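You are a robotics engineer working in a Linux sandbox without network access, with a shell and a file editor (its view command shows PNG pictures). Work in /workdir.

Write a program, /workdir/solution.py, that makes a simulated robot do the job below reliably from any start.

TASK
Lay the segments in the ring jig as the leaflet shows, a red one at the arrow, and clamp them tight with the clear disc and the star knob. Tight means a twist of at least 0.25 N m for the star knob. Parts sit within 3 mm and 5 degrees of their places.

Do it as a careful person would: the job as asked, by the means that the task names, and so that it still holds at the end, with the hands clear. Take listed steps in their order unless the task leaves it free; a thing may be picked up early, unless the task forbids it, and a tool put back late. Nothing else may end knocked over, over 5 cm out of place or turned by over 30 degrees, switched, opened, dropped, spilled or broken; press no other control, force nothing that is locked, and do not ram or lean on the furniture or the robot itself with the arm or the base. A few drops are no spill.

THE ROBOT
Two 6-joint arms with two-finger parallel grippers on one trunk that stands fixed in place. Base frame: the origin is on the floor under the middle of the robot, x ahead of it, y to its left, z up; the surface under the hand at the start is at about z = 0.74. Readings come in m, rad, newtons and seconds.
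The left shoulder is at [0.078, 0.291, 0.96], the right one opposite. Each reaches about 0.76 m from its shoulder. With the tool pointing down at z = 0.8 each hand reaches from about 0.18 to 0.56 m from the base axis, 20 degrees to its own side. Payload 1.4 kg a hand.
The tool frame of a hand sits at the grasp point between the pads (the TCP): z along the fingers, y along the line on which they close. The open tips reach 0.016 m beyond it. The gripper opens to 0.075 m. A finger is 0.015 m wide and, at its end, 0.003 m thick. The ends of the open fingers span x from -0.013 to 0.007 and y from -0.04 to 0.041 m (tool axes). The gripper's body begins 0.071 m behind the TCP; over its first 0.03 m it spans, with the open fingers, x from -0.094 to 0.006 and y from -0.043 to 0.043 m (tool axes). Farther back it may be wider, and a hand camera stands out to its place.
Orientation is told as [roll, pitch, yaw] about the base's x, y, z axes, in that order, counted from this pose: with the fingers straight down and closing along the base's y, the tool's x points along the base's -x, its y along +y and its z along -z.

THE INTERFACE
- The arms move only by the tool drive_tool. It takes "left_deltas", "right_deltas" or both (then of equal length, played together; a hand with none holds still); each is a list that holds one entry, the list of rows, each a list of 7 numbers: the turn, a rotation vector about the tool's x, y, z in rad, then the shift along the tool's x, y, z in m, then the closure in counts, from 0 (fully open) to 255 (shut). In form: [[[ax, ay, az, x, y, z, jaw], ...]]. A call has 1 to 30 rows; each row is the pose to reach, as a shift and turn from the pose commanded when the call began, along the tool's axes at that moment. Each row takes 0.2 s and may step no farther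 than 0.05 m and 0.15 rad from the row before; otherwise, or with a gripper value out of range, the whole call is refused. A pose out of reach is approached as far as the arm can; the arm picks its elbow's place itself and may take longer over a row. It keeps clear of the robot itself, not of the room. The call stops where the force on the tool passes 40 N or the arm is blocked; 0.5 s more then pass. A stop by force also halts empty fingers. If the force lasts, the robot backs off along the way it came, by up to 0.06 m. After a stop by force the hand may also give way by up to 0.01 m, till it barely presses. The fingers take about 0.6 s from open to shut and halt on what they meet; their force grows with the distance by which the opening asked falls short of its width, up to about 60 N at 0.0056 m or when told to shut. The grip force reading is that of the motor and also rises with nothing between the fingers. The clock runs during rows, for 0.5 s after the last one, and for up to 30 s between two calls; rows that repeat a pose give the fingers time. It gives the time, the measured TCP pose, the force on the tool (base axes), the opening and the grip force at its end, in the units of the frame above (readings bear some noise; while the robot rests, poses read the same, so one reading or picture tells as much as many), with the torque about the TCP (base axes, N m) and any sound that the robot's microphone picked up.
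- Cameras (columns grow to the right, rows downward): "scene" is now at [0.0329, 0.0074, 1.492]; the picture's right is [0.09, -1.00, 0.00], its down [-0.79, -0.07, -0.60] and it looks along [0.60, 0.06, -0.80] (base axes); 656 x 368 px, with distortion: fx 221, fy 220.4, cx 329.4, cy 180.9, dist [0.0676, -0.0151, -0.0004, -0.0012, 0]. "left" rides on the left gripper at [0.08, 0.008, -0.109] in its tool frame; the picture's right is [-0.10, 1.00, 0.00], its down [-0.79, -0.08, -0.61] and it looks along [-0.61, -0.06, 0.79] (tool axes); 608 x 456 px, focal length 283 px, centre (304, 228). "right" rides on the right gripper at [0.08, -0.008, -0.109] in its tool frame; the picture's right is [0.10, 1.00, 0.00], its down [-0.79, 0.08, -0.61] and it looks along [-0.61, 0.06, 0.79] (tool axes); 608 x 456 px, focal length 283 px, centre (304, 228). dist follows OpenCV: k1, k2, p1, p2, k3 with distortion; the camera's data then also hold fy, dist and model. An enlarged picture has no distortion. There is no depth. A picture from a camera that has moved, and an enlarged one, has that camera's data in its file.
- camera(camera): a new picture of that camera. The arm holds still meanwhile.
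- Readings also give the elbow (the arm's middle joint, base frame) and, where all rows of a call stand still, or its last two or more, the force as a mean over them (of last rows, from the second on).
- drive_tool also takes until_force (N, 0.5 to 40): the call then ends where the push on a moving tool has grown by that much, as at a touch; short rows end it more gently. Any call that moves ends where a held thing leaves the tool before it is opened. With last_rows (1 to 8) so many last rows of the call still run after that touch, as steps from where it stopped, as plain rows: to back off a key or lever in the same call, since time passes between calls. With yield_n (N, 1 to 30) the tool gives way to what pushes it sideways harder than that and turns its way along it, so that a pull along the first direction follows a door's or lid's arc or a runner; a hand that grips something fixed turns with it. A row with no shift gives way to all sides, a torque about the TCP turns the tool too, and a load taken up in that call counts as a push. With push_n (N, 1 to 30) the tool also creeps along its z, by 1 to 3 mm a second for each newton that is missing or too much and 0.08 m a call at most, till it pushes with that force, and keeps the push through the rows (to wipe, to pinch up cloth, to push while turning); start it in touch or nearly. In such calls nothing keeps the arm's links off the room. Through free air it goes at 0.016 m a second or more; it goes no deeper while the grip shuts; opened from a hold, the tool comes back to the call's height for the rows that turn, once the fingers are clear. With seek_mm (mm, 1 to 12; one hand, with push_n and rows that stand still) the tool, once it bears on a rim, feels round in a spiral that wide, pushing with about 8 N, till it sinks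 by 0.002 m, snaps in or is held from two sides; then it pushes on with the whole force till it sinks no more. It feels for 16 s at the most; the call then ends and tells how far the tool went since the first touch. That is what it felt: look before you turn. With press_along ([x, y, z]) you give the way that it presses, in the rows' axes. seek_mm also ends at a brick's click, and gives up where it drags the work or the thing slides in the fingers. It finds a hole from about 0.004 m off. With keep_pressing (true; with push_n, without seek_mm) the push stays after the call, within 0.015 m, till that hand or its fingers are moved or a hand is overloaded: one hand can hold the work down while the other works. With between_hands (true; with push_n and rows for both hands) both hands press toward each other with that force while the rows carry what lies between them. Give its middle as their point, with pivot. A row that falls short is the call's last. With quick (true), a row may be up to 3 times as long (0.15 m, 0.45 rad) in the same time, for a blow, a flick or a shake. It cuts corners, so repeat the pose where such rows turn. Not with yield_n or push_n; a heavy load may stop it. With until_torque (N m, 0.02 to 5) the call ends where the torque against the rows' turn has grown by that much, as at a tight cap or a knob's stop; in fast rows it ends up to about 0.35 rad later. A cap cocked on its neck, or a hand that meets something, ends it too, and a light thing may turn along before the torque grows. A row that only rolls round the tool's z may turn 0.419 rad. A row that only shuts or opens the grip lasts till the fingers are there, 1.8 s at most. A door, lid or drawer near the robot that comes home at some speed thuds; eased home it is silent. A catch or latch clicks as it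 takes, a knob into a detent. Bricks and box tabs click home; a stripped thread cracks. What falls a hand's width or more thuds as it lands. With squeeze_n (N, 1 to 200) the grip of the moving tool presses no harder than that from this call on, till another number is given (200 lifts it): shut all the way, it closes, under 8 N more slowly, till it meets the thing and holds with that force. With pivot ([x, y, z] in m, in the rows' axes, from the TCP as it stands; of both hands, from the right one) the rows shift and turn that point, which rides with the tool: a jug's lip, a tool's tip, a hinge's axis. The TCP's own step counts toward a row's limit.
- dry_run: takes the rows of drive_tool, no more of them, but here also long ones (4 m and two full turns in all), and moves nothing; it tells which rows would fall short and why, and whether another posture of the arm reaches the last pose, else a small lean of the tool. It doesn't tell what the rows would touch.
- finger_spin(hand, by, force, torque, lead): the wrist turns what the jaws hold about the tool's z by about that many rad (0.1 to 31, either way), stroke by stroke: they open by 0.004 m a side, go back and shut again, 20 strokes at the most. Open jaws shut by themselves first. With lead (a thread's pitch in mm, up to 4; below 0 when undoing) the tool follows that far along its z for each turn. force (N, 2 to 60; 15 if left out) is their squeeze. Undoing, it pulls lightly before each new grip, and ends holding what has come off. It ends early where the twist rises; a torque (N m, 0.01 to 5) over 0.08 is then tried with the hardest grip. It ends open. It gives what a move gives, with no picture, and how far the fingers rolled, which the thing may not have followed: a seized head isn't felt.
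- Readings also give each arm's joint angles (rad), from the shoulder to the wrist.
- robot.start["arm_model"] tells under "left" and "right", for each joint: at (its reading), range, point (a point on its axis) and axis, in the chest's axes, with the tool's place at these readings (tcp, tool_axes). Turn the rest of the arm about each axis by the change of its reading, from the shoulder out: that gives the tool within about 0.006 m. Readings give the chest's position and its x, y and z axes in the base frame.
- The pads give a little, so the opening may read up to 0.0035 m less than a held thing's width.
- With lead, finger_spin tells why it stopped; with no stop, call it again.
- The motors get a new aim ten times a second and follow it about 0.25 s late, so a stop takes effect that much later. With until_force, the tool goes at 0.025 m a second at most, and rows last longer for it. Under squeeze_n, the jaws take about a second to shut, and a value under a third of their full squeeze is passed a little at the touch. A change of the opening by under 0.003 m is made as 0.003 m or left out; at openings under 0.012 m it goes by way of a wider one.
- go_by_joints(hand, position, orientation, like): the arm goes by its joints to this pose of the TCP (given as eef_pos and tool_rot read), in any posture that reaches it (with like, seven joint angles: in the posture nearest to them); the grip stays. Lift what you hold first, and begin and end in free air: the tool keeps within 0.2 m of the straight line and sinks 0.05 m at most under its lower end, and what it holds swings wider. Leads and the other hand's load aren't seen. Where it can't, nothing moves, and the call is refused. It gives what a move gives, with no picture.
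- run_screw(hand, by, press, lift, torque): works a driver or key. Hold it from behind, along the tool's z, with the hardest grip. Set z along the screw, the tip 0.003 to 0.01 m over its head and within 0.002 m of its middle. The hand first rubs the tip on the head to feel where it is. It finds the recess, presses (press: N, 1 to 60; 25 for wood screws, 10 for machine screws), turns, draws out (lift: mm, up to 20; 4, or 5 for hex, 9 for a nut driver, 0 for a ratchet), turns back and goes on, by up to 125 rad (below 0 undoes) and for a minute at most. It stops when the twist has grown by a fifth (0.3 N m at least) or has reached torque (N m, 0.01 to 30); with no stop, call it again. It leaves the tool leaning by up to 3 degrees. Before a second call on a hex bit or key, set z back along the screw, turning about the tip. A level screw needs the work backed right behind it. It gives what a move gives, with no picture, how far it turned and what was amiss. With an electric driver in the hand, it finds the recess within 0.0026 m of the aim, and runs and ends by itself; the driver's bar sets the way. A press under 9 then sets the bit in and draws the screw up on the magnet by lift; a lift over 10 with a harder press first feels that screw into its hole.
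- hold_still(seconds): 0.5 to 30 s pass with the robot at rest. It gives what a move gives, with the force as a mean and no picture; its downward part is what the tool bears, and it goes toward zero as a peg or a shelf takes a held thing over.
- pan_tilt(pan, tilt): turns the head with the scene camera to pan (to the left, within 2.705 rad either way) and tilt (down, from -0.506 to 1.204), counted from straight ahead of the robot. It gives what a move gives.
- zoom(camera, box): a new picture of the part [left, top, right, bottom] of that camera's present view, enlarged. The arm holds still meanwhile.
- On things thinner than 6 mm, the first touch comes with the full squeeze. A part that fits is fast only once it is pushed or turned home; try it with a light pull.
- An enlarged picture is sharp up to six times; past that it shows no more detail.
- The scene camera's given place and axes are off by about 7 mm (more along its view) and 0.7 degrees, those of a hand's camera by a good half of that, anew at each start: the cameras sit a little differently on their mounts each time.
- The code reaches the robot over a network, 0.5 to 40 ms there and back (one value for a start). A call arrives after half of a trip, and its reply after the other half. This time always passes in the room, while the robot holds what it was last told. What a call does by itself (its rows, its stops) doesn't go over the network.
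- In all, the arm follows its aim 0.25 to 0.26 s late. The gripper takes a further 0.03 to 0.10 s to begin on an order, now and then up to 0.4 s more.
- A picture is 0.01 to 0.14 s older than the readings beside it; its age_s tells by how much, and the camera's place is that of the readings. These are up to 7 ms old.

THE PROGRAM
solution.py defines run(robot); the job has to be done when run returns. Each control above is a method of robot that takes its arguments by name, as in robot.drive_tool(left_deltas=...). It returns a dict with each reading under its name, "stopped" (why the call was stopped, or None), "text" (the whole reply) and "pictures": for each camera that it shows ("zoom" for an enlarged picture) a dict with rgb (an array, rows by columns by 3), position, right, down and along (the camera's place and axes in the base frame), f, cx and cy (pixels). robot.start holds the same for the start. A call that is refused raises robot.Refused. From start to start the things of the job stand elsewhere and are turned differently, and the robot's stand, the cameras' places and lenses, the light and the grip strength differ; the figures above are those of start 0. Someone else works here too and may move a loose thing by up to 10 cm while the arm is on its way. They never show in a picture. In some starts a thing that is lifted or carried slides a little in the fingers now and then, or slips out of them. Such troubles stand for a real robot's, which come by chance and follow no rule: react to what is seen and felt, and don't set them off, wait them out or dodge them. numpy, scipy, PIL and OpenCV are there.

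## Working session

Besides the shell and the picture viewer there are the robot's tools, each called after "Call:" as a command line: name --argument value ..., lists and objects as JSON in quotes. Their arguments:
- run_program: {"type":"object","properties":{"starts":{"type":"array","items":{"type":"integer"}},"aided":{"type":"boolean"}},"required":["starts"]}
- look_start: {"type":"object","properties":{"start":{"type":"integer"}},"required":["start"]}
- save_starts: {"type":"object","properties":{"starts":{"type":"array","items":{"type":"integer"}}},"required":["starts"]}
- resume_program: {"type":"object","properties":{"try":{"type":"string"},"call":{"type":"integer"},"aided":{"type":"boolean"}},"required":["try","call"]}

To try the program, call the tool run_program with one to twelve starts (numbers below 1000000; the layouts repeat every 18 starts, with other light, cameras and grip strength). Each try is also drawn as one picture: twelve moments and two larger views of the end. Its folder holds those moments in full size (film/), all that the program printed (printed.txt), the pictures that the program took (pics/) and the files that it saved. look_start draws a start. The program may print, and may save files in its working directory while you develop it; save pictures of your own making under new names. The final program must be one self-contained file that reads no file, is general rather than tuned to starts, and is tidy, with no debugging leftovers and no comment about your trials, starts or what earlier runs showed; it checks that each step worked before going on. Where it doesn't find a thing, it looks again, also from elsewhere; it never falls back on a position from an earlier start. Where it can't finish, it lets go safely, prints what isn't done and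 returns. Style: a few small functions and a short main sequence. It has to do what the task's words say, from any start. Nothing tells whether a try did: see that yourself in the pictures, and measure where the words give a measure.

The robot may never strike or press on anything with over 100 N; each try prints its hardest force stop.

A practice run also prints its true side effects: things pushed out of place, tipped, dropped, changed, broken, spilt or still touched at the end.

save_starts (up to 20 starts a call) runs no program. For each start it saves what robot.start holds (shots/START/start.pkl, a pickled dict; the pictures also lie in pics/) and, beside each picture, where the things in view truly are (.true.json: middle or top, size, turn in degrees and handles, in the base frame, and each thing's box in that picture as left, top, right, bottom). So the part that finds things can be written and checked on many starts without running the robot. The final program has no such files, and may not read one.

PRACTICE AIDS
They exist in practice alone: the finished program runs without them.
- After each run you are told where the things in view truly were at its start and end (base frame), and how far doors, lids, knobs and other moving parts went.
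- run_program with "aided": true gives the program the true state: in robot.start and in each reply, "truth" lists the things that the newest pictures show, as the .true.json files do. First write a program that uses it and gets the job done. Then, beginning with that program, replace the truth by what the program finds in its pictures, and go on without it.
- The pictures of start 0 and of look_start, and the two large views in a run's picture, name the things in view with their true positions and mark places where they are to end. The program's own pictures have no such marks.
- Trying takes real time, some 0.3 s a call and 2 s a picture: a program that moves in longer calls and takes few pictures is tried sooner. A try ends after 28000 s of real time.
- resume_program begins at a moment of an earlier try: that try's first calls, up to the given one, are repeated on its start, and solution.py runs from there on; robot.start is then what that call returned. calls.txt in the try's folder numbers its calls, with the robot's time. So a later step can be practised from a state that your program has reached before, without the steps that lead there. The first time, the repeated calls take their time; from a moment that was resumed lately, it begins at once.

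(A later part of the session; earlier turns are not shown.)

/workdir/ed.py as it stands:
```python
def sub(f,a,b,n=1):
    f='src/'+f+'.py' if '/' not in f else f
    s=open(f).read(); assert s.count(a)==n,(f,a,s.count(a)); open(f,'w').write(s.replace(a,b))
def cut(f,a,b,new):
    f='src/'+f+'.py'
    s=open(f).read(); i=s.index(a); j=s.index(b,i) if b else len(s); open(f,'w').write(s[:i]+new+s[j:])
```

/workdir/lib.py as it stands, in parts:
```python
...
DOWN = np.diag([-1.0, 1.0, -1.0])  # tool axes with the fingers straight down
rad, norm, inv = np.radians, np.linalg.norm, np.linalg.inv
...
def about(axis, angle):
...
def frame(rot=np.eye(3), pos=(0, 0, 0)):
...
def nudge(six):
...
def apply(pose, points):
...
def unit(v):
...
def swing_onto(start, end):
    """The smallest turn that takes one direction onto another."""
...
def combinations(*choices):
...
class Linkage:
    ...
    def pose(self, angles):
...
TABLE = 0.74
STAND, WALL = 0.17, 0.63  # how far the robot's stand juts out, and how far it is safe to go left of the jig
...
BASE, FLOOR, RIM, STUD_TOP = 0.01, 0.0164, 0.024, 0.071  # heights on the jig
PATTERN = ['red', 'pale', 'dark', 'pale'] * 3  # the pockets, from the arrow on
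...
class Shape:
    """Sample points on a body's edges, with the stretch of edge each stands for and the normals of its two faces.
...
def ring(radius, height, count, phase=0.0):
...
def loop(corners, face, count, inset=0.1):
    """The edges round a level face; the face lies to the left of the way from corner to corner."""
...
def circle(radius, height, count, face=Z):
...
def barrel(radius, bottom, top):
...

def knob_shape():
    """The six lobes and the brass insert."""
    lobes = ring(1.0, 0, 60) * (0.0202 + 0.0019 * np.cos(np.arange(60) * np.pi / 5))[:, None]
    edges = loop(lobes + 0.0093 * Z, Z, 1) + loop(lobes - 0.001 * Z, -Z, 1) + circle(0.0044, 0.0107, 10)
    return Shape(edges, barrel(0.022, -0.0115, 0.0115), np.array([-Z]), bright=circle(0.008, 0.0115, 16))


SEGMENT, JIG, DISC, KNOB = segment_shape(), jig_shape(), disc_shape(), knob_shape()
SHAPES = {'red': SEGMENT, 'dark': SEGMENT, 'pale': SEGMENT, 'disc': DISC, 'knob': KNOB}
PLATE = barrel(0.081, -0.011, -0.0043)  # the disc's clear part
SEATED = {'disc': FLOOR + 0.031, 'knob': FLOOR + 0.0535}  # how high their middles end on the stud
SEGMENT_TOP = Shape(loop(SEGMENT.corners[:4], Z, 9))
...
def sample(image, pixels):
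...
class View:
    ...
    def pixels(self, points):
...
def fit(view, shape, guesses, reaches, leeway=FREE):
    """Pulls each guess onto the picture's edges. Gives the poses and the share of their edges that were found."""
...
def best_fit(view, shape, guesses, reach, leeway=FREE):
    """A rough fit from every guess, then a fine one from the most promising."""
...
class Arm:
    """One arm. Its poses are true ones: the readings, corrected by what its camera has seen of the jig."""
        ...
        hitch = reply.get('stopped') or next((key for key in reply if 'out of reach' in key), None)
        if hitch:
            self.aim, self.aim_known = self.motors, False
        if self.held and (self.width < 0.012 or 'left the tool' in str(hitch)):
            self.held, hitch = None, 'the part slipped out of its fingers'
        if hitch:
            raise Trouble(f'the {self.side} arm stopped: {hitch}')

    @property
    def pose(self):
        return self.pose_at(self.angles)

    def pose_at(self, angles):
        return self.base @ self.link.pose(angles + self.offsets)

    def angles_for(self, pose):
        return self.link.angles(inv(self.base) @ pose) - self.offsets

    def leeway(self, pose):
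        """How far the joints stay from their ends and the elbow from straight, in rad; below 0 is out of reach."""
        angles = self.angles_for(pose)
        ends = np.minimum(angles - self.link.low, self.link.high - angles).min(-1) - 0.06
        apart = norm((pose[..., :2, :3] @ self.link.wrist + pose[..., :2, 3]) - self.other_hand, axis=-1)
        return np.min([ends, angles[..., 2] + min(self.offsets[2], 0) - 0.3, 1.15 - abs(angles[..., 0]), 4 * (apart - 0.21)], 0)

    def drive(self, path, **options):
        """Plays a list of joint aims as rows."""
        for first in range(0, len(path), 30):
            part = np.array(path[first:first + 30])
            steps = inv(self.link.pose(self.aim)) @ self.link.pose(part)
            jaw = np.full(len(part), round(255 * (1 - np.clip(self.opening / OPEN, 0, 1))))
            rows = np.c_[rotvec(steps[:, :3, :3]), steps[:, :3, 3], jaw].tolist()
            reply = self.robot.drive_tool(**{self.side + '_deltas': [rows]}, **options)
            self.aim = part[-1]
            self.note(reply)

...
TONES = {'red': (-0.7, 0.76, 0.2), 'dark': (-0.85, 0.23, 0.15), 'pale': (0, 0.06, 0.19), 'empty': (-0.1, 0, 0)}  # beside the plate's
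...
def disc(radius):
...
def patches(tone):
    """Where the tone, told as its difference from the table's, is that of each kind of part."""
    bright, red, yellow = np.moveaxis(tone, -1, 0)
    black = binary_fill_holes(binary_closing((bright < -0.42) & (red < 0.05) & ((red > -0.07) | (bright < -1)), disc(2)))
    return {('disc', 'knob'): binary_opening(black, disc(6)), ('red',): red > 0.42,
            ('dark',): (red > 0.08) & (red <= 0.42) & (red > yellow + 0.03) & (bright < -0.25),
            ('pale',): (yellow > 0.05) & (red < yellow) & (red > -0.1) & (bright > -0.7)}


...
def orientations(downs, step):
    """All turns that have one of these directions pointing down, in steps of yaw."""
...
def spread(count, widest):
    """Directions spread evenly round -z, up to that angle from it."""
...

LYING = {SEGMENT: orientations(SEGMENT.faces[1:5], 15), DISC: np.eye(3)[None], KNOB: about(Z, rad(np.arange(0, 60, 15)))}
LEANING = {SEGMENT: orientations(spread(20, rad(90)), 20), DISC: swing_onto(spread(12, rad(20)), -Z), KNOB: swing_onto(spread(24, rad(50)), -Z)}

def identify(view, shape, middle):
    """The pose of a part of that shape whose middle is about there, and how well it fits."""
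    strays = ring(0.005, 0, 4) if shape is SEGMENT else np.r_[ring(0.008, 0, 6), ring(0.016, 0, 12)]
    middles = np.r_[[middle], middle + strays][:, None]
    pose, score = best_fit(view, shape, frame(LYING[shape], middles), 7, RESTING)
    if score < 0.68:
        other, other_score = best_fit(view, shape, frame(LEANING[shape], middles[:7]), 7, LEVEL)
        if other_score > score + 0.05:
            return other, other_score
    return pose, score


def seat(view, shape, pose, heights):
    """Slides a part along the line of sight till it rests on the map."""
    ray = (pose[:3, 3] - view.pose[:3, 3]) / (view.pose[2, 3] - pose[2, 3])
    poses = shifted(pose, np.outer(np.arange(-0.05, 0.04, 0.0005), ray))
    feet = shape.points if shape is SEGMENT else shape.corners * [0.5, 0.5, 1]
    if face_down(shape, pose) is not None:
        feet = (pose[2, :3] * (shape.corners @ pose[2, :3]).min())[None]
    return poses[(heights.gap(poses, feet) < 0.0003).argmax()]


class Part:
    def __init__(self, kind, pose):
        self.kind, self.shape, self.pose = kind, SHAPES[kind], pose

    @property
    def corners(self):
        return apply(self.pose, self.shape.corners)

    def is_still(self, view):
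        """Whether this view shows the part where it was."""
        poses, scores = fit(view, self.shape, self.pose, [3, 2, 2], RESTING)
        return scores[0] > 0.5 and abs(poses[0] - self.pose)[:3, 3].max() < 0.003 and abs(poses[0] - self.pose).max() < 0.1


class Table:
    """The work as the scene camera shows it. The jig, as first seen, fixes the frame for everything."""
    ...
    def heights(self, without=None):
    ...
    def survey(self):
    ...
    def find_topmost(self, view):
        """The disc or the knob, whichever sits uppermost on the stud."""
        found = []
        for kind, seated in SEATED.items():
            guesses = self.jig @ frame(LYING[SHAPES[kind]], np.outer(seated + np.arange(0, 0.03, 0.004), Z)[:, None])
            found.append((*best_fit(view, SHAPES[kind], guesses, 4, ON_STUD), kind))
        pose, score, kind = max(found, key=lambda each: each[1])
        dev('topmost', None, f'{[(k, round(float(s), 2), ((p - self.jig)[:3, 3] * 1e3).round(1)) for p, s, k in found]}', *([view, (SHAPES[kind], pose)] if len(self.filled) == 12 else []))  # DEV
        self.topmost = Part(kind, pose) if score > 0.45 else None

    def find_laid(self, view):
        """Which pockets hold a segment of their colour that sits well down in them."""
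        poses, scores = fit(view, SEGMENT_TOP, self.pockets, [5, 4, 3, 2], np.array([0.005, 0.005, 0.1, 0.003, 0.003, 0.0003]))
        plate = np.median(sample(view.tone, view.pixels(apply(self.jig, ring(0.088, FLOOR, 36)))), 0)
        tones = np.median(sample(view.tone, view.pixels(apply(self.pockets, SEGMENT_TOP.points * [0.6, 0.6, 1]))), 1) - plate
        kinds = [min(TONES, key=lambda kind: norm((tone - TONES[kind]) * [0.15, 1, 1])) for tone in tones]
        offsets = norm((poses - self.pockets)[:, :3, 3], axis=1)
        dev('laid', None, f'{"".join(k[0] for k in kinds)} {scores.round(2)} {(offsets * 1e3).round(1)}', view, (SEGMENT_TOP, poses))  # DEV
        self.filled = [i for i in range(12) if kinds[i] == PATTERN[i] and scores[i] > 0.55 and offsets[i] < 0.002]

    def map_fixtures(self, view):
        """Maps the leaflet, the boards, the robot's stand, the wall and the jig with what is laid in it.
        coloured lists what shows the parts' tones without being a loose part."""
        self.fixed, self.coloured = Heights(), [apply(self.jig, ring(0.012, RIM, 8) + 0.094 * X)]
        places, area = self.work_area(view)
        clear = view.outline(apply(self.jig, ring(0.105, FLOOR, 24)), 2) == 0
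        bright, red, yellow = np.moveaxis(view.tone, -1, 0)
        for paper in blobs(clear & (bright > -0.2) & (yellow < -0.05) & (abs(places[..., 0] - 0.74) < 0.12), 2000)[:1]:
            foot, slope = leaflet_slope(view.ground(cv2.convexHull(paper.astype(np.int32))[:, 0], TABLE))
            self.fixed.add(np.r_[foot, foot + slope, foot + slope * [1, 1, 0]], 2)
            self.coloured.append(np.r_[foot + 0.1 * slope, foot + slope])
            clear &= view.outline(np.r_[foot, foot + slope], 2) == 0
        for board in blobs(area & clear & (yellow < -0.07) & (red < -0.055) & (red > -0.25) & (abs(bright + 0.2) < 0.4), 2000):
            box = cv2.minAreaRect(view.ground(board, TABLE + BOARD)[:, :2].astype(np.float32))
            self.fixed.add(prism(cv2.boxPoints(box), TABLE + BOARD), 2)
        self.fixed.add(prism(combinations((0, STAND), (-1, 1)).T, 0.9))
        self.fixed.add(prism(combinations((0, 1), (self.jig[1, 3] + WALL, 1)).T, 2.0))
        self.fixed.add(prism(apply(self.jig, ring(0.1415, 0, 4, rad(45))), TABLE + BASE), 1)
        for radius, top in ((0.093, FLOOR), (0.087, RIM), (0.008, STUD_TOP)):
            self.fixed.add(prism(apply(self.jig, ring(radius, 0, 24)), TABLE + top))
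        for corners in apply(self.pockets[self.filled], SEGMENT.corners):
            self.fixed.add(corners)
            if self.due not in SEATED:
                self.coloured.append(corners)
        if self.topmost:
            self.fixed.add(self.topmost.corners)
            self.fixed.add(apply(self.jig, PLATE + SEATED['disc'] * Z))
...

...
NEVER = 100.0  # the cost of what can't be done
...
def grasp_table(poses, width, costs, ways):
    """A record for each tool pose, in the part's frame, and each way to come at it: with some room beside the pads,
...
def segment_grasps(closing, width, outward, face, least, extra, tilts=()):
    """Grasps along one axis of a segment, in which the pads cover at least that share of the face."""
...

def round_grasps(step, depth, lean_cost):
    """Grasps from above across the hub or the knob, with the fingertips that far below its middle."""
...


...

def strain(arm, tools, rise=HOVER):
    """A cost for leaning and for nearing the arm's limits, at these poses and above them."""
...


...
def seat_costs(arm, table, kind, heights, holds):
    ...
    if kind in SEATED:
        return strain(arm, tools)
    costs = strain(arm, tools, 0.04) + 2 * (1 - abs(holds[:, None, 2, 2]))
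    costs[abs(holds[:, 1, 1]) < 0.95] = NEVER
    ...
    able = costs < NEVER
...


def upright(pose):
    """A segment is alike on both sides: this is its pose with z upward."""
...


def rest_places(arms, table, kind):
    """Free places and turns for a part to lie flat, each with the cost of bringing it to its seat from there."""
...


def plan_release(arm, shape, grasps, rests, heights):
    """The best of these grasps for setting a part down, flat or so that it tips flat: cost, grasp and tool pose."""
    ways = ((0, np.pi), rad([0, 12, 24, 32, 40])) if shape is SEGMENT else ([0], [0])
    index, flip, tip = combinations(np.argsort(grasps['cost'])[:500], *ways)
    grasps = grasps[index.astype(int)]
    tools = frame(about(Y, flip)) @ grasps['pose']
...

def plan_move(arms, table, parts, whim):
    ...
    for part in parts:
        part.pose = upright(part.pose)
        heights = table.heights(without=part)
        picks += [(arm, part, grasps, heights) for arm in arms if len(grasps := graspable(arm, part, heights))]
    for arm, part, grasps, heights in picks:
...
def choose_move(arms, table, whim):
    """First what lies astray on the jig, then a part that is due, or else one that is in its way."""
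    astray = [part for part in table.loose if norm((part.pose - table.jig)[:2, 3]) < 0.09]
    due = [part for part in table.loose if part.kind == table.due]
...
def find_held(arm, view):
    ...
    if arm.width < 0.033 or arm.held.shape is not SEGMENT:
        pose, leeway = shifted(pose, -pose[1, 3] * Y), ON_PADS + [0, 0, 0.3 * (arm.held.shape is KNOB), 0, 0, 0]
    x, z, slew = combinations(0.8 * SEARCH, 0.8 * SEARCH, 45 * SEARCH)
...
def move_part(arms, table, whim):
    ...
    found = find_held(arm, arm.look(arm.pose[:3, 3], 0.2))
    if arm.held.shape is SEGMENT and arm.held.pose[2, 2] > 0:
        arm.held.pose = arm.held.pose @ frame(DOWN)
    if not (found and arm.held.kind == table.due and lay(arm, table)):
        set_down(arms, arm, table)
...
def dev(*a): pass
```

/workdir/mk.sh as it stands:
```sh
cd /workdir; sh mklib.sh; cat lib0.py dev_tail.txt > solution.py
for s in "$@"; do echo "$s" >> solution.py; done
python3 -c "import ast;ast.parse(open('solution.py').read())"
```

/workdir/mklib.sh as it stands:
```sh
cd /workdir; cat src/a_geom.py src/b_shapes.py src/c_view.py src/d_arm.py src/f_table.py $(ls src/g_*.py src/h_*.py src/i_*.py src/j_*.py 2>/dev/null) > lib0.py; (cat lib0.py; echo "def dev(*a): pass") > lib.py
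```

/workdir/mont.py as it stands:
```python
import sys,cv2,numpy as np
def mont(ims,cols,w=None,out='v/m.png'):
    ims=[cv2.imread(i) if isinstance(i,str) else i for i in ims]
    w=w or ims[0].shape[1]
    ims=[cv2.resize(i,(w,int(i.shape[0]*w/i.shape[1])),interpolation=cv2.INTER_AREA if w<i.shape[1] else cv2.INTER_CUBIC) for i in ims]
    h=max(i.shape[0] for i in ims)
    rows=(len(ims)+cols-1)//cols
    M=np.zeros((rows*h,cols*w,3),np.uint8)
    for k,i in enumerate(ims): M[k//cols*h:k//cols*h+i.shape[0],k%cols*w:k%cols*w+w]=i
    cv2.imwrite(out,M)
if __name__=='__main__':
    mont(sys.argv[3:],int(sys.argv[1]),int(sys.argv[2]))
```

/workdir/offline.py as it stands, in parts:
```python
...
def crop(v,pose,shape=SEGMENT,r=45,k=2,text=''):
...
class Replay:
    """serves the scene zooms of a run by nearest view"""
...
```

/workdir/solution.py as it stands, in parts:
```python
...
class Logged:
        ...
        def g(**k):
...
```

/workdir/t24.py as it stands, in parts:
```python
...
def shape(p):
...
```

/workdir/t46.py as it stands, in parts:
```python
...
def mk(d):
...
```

```bash
cd /workdir; python3 - <<'E'
from ed import *
# reach
cut('d_arm',"    def leeway(self, pose):","    def drive(self",'''    def leeway(self, pose):
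        """How far the arm stays from its joints' ends, from straight or folded, from the stand and from the other hand.
        It counts in rad; below 0 is out of reach."""
        angles, wrist = self.angles_for(pose), pose[..., :2, :3] @ self.link.wrist + pose[..., :2, 3]
        ends = np.minimum(angles - self.link.low, self.link.high - angles).min(-1) - 0.06
        elbow = np.minimum(angles[..., 2] + min(self.offsets[2], 0) - 0.3, 2.2 - angles[..., 2])
        room = np.minimum(6 * (wrist[..., 0] - STAND - 0.08), 4 * (norm(wrist - self.other_hand, axis=-1) - 0.21))
        return np.min([ends, elbow, room, 1.15 - abs(angles[..., 0])], 0)

''')
sub('f_table',"combinations((0, STAND), (-1, 1)).T, 0.9))","combinations((0, STAND), (-1, 1)).T, TABLE + 0.03))")
# knob shape
cut('b_shapes','def knob_shape():','SEGMENT, JIG, DISC, KNOB','''def knob_shape():
    """The six lobes, and the brass insert that stands out below them."""
    lobes = ring(1.0, 0, 60) * (0.0202 + 0.0019 * np.cos(np.arange(60) * np.pi / 5))[:, None]
    edges = loop(lobes + 0.0093 * Z, Z, 1) + loop(lobes - 0.001 * Z, -Z, 1) + circle(0.0044, 0.0107, 10)
    below = circle(0.008, -0.0115, 16, -Z) + circle(0.0044, -0.011, 10, -Z)
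    edges += [[points, along, face, unit(side - 1.2 * Z)] for points, along, face, side in below]
    corners = np.r_[barrel(0.022, -0.001, 0.0115), ring(0.008, -0.0115, 12)]
    return Shape(edges, corners, np.r_[[-Z, Z], ring(1.0, 0, 6, rad(30))], bright=circle(0.008, 0.0115, 16))


''')
cut('f_table','LYING = {','def identify','''LYING = {SEGMENT: orientations(SEGMENT.faces[1:5], 15), KNOB: orientations(KNOB.faces[:3], 15), DISC: np.eye(3)[None]}
LEANING = {SEGMENT: orientations(spread(20, rad(90)), 20), DISC: swing_onto(spread(24, rad(35)), -Z),
           KNOB: (swing_onto(spread(80, rad(180)), -Z)[:, None] @ about(Z, rad([0, 30]))).reshape(-1, 3, 3)}
COCKED = nudge(np.r_[np.zeros((1, 6)), np.c_[ring(0.22, 0, 6), ring(0, 0.0035, 6)]])  # a segment in its pocket, or on a wall of it


''')
sub('f_table',"""    feet = shape.points if shape is SEGMENT else shape.corners * [0.5, 0.5, 1]
""","""    feet = np.r_[shape.points, shape.corners]
""")
sub('f_table',"frame(LYING[SHAPES[kind]], np.outer","frame(about(Z, rad([0, 15, 30, 45])), np.outer")
sub('f_table',"""    black = binary_fill_holes(binary_closing((bright < -0.42) & (red < 0.05) & ((red > -0.07) | (bright < -1)), disc(2)))
    return {('disc', 'knob'): binary_opening(black, disc(6)), ('red',): red > 0.42,""","""    black, brass = (bright < -0.42) & (red < 0.05) & ((red > -0.07) | (bright < -1)), (yellow > 0.4) & (red < yellow / 2)
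    return {('disc', 'knob'): binary_opening(binary_fill_holes(binary_closing(black | brass, disc(2))), disc(4)), ('red',): red > 0.42,""")
cut('f_table','    def find_laid(self, view):','    def map_fixtures','''    def find_laid(self, view):
        """Which pockets hold a segment of their colour that sits well down in them."""
        poses, scores = fit(view, SEGMENT_TOP, self.pockets, [5, 4, 3, 2], np.array([0.005, 0.005, 0.1, 0.003, 0.003, 0.0003]))
        plate = np.median(sample(view.tone, view.pixels(apply(self.jig, ring(0.088, FLOOR, 36)))), 0)
        tones = np.median(sample(view.tone, view.pixels(apply(self.pockets, SEGMENT_TOP.points * [0.6, 0.6, 1]))), 1) - plate
        kinds = [min(TONES, key=lambda kind: norm((tone - TONES[kind]) * [0.15, 1, 1])) for tone in tones]
        offsets = norm((poses - self.pockets)[:, :3, 3], axis=1)
        dev('laid', None, f'{"".join(k[0] for k in kinds)} {scores.round(2)} {(offsets * 1e3).round(1)}', view, (SEGMENT_TOP, poses))  # DEV
        self.filled = [i for i, pocket in enumerate(self.pockets)
                       if kinds[i] == PATTERN[i] and scores[i] > 0.55 and offsets[i] < 0.0025 and not is_cocked(view, pocket)]

''')
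sub('f_table','class Part:','''def is_cocked(view, pocket):
    poses, scores = fit(view, SEGMENT_TOP, pocket @ COCKED, [5, 4, 3, 2], np.array([0.1, 0.1, 0.1, 0.002, 0.002, 0.001]))
    return poses[scores.argmax(), 2, 2] < np.cos(rad(7)) and scores.max() > scores[0] - 0.01


class Part:''')
sub('f_table'," and scores.max() > scores[0] - 0.01","")
# grasps
cut('h_plan','def round_grasps(','def strain','''def round_grasps(step, widest, depth, lean_cost):
    """Grasps across the hub or the knob, up to some degrees off its axis, with the fingertips that far past its middle."""
    yaw, lean = combinations(rad(np.arange(0, 360, step)), rad(np.arange(-widest, widest + 1, 7.5)))
    poses = frame(about(Z, yaw) @ about(Y, lean) @ DOWN, np.outer(0.004 * np.sin(1.3 * abs(lean)) + 0.004 - depth, Z))
    return grasp_table(poses @ frame(pos=-0.012 * Z), 0.041, np.minimum(lean_cost * abs(lean), 3), [(0.005, 0), (0.009, 0)])


GRASPS = {DISC: round_grasps(15, 30, 0.0005, 1), KNOB: round_grasps(30, 150, 0.003, 10),
          SEGMENT: np.r_[segment_grasps(Y, 0.030, 0.0, (0.011, 0, 0.01), 0.2, 0),
                         segment_grasps(Z, 0.020, 0.001, (0.014, 0.014, 0), 0.11, 0, (-0.42, -0.25, 0.25, 0.42)),
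                         segment_grasps(X, 0.038, 0.013, (0, 0.002, 0.01), 0.35, 1.2),
                         segment_grasps(X, 0.037, 0.006, (0, 0.002, 0.01), 0.35, 4)]}
TIPPING = {SEGMENT: rad([0, 12, 24, 32, 40]), KNOB: rad([0, 15, 30, 45, 60, 70, 90]), DISC: [0]}  # how far from flat it may be let go


''')
sub('h_plan',"        return strain(arm, tools)\n","        return np.where(holds[:, None, 2, 2] < -0.8, strain(arm, tools), NEVER)\n")
cut('h_plan','def upright(pose):','def rest_places','')
sub('h_plan',"        part.pose = upright(part.pose)\n","")
sub('h_plan',"""    ways = ((0, np.pi), rad([0, 12, 24, 32, 40])) if shape is SEGMENT else ([0], [0])
    index, flip, tip = combinations(np.argsort(grasps['cost'])[:500], *ways)
""","""    index, flip, tip = combinations(np.argsort(grasps['cost'])[:500], (0, np.pi) if shape is SEGMENT else [0], TIPPING[shape])
""")
sub('h_plan',"[:2, 3]) < 0.09]","[:2, 3]) < (0.16 if part.shape is DISC else 0.09)]")
sub('f_table','''    @property
    def corners(self):
''','''    def turn_up(self, up):
        """A segment is alike on both sides: this counts the side that faces up as its top."""
        if self.shape is SEGMENT and self.pose[:3, 2] @ up < 0:
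            self.pose = self.pose @ frame(DOWN)

    @property
    def corners(self):
''')
sub('h_plan',"        heights = table.heights(without=part)\n","        part.turn_up(Z)\n        heights = table.heights(without=part)\n")
sub('i_act',"""    if arm.held.shape is SEGMENT and arm.held.pose[2, 2] > 0:
        arm.held.pose = arm.held.pose @ frame(DOWN)
""","    arm.held.turn_up(-Z)\n")
sub('i_act',"ON_PADS + [0, 0, 0.3 * (arm.held.shape is KNOB), 0, 0, 0]","ON_PADS + np.r_[0.3 * abs(pose[:3, 2]) * (arm.held.shape is KNOB), 0, 0, 0]")
E
sh mk.sh; python3 t34.py | cut -c1-130
cat > t51.py <<'E'
from t46 import *
import sys,time
from t21 import play,R
def load(run,k=-1):
    D=pickle.load(open(f'runs/{run}/dev.pkl','rb')); st=list(D['states'].values())[k]; r=Replay(run)
    T=Table.__new__(Table); T.__dict__.update(st[2]); T.robot=r; T.picture=r.load(r.whole); T.loose=[]; T.topmost=None
    arms=[Arm(R,x) for x in('left','right')]
    for a,d in zip(arms,st): a.base,a.offsets,a.mount=d['base'],d['offsets'],d['mount']
    return D,T,arms,r
if __name__=='__main__':
  ims=[]
  for s in sys.argv[1:]:
    D,T,arms,r=load(s); r.since=[p['n'] for p in r.all if p['kind']=='zoom' and p['f']<700][-1]; T.dev=[]; t0=time.time(); T.survey()
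    print(s,len(T.filled),T.topmost and T.topmost.kind,f'{time.time()-t0:.0f}s',[(p.kind,p.pose[:3,3].round(3).tolist(),int(np.degrees(np.arccos(p.pose[2,2]-1e-9)))) for p in T.loose if p.kind==T.due or p.kind in SEATED],[(k,round(float(c),2)) for k,c,_,_ in T.dev if k in SEATED])
    for k,sc,p,v in T.dev:
        if k in SEATED: ims.append(crop(v,p,SHAPES[k],50,3,f'{s[-2:]} {k} {sc:.2f}'))
    try: m=choose_move(arms,T,0); g=m.grasp; print('   ',m.part.kind,m.arm.side,round(m.cost,1),g['width'],g['opening'],'lean',np.degrees(np.arccos(-(m.part.pose@g['entry'])[2,2])).round(),'rel',np.degrees(np.arccos(-g['pose'][2,2])).round())
    except Trouble as e: print('   ',e)
  mont(ims[:18],6,200)
E
python3 t51.py 028_start{61,57,65,66,69,71,68,60}
```

```text
19 DKrrrdddpppppp None [('disc', 0.7), ('knob', 0.75), ('knob', 0.51), ('knob', 0.53), ('knob', 0.42)] [ 3.61 -0.45  0.02] 0.0 [ 2
20 KDrrrdddpppppp None [('knob', 0.71), ('disc', 0.67)] [-1.38 -0.41  0.01] 0.0 [-0.39 -0.57  0.51] 0.0 
21 KDrrrdddpppppp None [('knob', 0.75), ('disc', 0.7), ('knob', 0.35), ('knob', 0.42)] [ 0.57 -0.55  0.01] 0.0 [ 0.93 -0.69  0.51]
24 KDrrrdddpppppp None [('knob', 0.71), ('disc', 0.67), ('knob', 0.45)] [ 1.83 -0.24  0.  ] 0.0 [ 1.49 -1.09  0.51] 0.0 
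28 DKrrrdddpppppp None [('disc', 0.68), ('knob', 0.71)] [ 0.39 -0.65  0.01] 0.0 [ 1.02 -0.64  0.51] 0.0 
32 KDrrrdddpppppp None [('knob', 0.74), ('disc', 0.68), ('knob', 0.5), ('knob', 0.54)] [ 3.49 -0.    0.01] 0.0 [ 1.71 -0.77  0.51]
33 DKrrrdddpppppp None [('disc', 0.7), ('knob', 0.77), ('knob', 0.49)] [ 3.36 -0.88  0.01] 0.0 [ 2.49 -0.38  0.51] 0.0 
35 DKrrrdddpppppp None [('disc', 0.69), ('knob', 0.72)] [ 3.4  -0.75  0.01] 0.0 [ 2.39 -0.9   0.51] 0.0 
028_start61 12 disc 3s [('knob', [0.421, -0.216, 0.753], 7)] [('knob', 0.5)]
    knob right 0.3 0.041 0.059 lean 8.0 rel 0.0
028_start57 12 disc 0s [] []
    no knob part can be taken
028_start65 10 disc 5s [] [('knob', 0.43), ('knob', 0.34)]
    no knob part can be taken
028_start66 12 disc 3s [('knob', [0.438, -0.418, 0.777], 58)] [('knob', 0.48)]
    knob right 5.9 0.041 0.059 lean 7.0 rel 53.0
028_start69 12 disc 3s [('knob', [0.598, -0.27, 0.752], 0)] [('knob', 0.5)]
    knob right 3.5 0.041 0.059 lean 23.0 rel 23.0
028_start71 11 None 4s [('disc', [0.433, -0.246, 0.778], 16), ('knob', [0.468, -0.358, 0.77], 0)] [('disc', 0.68), ('knob', 0.74)]
    disc right 1.3 0.041 0.059 lean 16.0 rel 0.0
028_start68 2 None 6s [('knob', [0.421, -0.393, 0.77], 0), ('disc', [0.503, -0.549, 0.769], 0), ('red', [0.367, 0.045, 0.75], 0)] [('knob', 0.73), ('disc', 0.7)]
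    red right 6.8 0.037 0.05499999999999999 lean 8.0 rel 8.0
028_start60 1 None 8s [('knob', [0.408, -0.35, 0.77], 0), ('disc', [0.52, -0.503, 0.769], 0), ('red', [0.425, -0.253, 0.778], 10), ('red', [0.188, 0.139, 0.77], 31)] [('knob', 0.72), ('disc', 0.67)]
    red right 0.8 0.03 0.048 lean 4.0 rel 8.0
```

View /workdir/v/m.png

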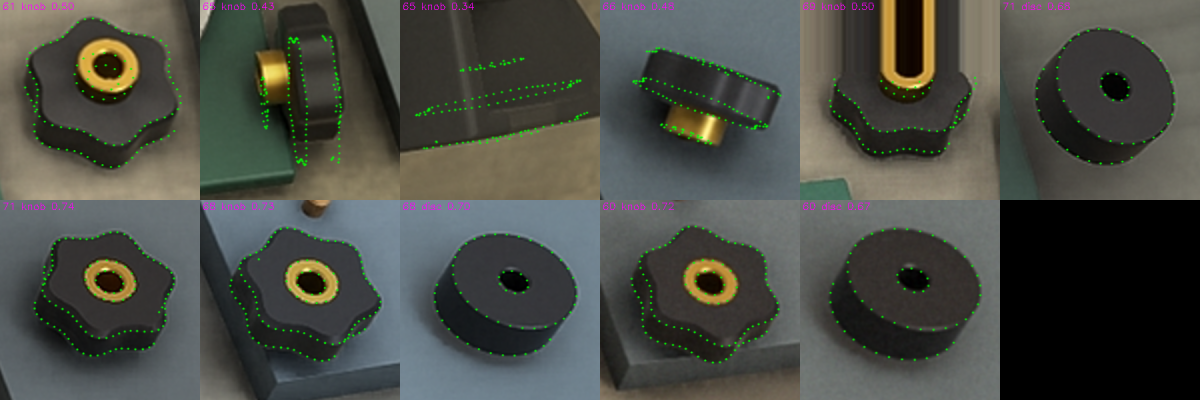

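```bash
cd /workdir; grep "topmost\|survey\|FORCED" runs/028_start65/dev.txt | tail -32 | head -14 | cut -c1-150; cat > t52.py <<'E'
from t46 import *
ims=[]; keep=[]
for s,pos in ((61,[.426,-.225,.751]),(57,[.358,-.391,.761]),(65,[.409,-.144,.761]),(66,[.454,-.419,.777])):
    D=pickle.load(open(f'runs/028_start{s}/dev.pkl','rb')); jig=list(D['states'].values())[-1][2]['jig']
    vs=[d for d in D['views'][-45:] if 'take' in d['name'] or 'search' in d['name']]
    n=0
    for d in vs[::-1]:
        tr=d['truth']; tr=tr['things'] if isinstance(tr,dict) else tr
        j=[t for t in tr if t['name']=='ring jig']; off=jig[:3,3]-[*{61:(.48,-.09),57:(.48,-.19),65:(.48,-.04),66:(.512,-.231)}[s],TABLE]
        v=mk(d); p=np.array(pos)+off; u=v.pixels(p)
        if 'take' in d['name'] and 60<u[0]<550 and 60<u[1]<400 and n<3 and all(norm(d['pose']-k[1]['pose'])>.02 for k in keep):
            n+=1; keep.append((s,{k:d[k] for k in('rgb','f','middle','pose','hidden','name')},p)); ims.append(cv2.getRectSubPix(v.rgb[...,::-1].copy(),(220,220),tuple(u.tolist())))
pickle.dump(keep,open('knobs.pkl','wb')); print([k[0] for k in keep]); mont(ims,4,300)
E
python3 t52.py
```

```text
[557 745s] survey  filled [0, 1, 2, 3, 4, 6, 8, 9, 10, 11] loose KDpp 
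[590 794s] topmost  [('disc', 0.24, array([ 0. ,  0. , 61.6])), ('knob', 0.25, array([ 0. , -0.1, 68. ]))] 
[591 794s] survey  filled [0, 1, 2, 3, 4, 5, 6, 8, 9, 10, 11] loose KDp 
[611 823s] topmost  [('disc', 0.24, array([ 0. ,  0. , 45.7])), ('knob', 0.26, array([ 0. , -0.2, 68. ]))] 
[613 823s] survey  filled [0, 1, 2, 3, 4, 5, 6, 8, 9, 10, 11] loose KDp 
[646 868s] topmost  [('disc', 0.24, array([-0. ,  0. , 56.3])), ('knob', 0.26, array([ 0. , -0.1, 68.1]))] 
[646 868s] survey  filled [0, 1, 2, 3, 4, 5, 6, 7, 8, 9, 10, 11] loose KD 
[662 887s] FORCED row 5/11 at [ 0.48  -0.048  0.855]
[667 897s] topmost  [('disc', 0.21, array([-0. , -0.2, 63. ])), ('knob', 0.21, array([ 0. ,  0.1, 90.1]))] d154_topmost.jpg
[668 897s] survey  filled [0, 1, 3, 4, 5, 7, 8, 9, 10, 11] loose K 
[720 985s] topmost  [('disc', 0.63, array([ 0.1, -0. , 47.8])), ('knob', 0.23, array([ 0. ,  0.1, 70.7]))] 
[721 985s] survey  filled [0, 1, 3, 4, 5, 7, 8, 9, 10, 11] loose K 
[734 1004s] FORCED row 2/8 at [ 0.44  -0.151  0.88 ]
[739 1013s] topmost  [('disc', 0.62, array([ 0.1, -0. , 47.8])), ('knob', 0.25, array([-0. , -0.1, 69. ]))] 
[61, 61, 61, 57, 57, 57, 65, 65, 65, 66]
```

View /workdir/v/m.png

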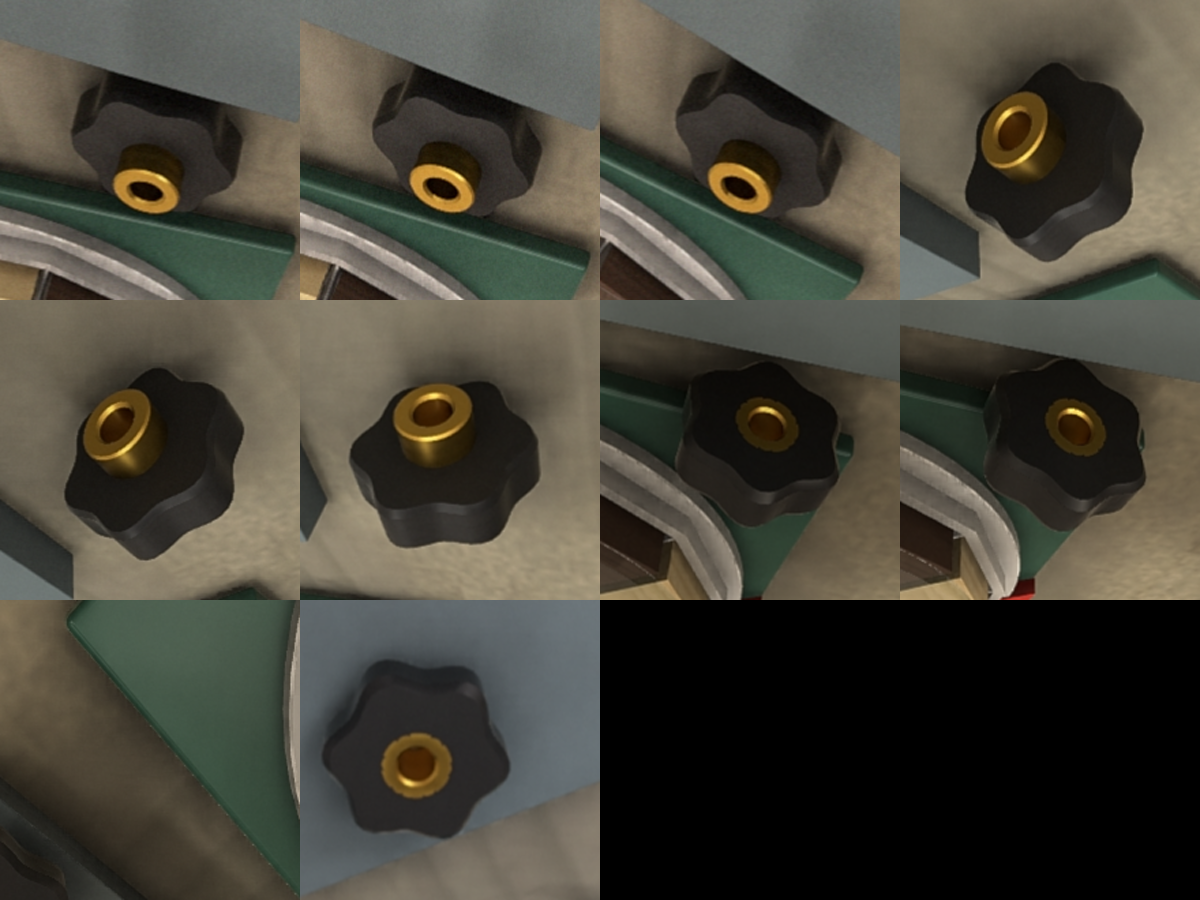

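```bash
cd /workdir; sed -n '/^\[668 /,/^\[720 /p' runs/028_start65/dev.txt | grep -v " jig \| hold " | cut -c1-110; cat > t53.py <<'E'
from t46 import *
K=pickle.load(open('knobs.pkl','rb'))[:8]
def shape(rb=.008,zb=-.0115,zl=-.001,zt=.0093,rl=.0202):
    lobes = ring(1.0, 0, 60) * (rl + 0.0019 * np.cos(np.arange(60) * np.pi / 5))[:, None]
    edges = loop(lobes + zt * Z, Z, 1) + loop(lobes + zl * Z, -Z, 1) + circle(0.0044, 0.0107, 10)
    below = circle(rb, zb, 16, -Z) + circle(0.0044, zb+.0005, 10, -Z)
    edges += [[points, along, face, unit(side - 1.2 * Z)] for points, along, face, side in below]
    return Shape(edges, None, None, bright=circle(0.008, 0.0115, 16))
V=[mk(k[1]) for k in K]; P=[]
for v,k in zip(V,K):
    p,s=best_fit(v,shape(),frame(LEANING[KNOB],np.r_[[k[2]],k[2]+ring(.005,0,5)][:,None]),8,np.array([1,1,1,.02,.02,.003])); P.append(p); print(k[0],round(s,2),int(np.degrees(np.arccos(p[2,2]))),end=' | ')
print(); par=dict(rb=.008,zb=-.0115,zl=-.001,zt=.0093)
def sc(par,upd=False):
    S=shape(**par); r=[fit(v,S,p,[5,4,3,2]) for v,p in zip(V,P)]
    if upd: P[:]=[x[0][0] for x in r]
    return np.array([x[1][0] for x in r])
for it in range(2):
  for k in par:
    c=par[k]+np.arange(-5,6)*.0004; s=[sc({**par,k:x}).mean() for x in c]; par[k]=c[np.argmax(s)]
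  print({k:round(float(x),4) for k,x in par.items()},sc(par,True))
mont([crop(v,p,shape(**par),100,2) for v,p in zip(V,P)],4,300)
E
python3 t53.py
```

```text
[668 897s] survey  filled [0, 1, 3, 4, 5, 7, 8, 9, 10, 11] loose K 
[674 905s] search l k d156_search.jpg
[681 917s] search l kk d157_search.jpg
[690 932s] search r kkk d158_search.jpg
[697 946s] search r kkkd d159_search.jpg
[700 952s] move r dark at [ 0.464 -0.112  0.774] c0.8 w30/48 tilt0 
[704 959s] take r 0.67 off [-1.2 11.3  1.2] 12.1deg d160_take.jpg
[704 959s] move r dark at [ 0.463 -0.101  0.775] c0.9 w30/48 tilt0 
[708 962s] take r 0.58 off [ 4.3 -2.4 -6.1] 5.8deg d161_take.jpg
[713 976s] grip r width 0.0475 miss [ 2.   1.1 25.7] 
[715 979s] TROUBLE  the fingers did not close on the part 
[718 985s] state
[720 985s] topmost  [('disc', 0.63, array([ 0.1, -0. , 47.8])), ('knob', 0.23, array([ 0. ,  0.1, 70.7]))] 
61 0.42 41 | 61 0.41 91 | 61 0.41 132 | 57 0.52 92 | 57 0.41 86 | 57 0.49 92 | 65 0.64 88 | 65 0.66 88 | 
{'rb': 0.0084, 'zb': -0.0115, 'zl': -0.001, 'zt': 0.0093} [0.42 0.42 0.39 0.63 0.51 0.58 0.64 0.66]
{'rb': 0.0084, 'zb': -0.0111, 'zl': -0.001, 'zt': 0.0093} [0.42 0.4  0.4  0.63 0.58 0.59 0.64 0.66]
```

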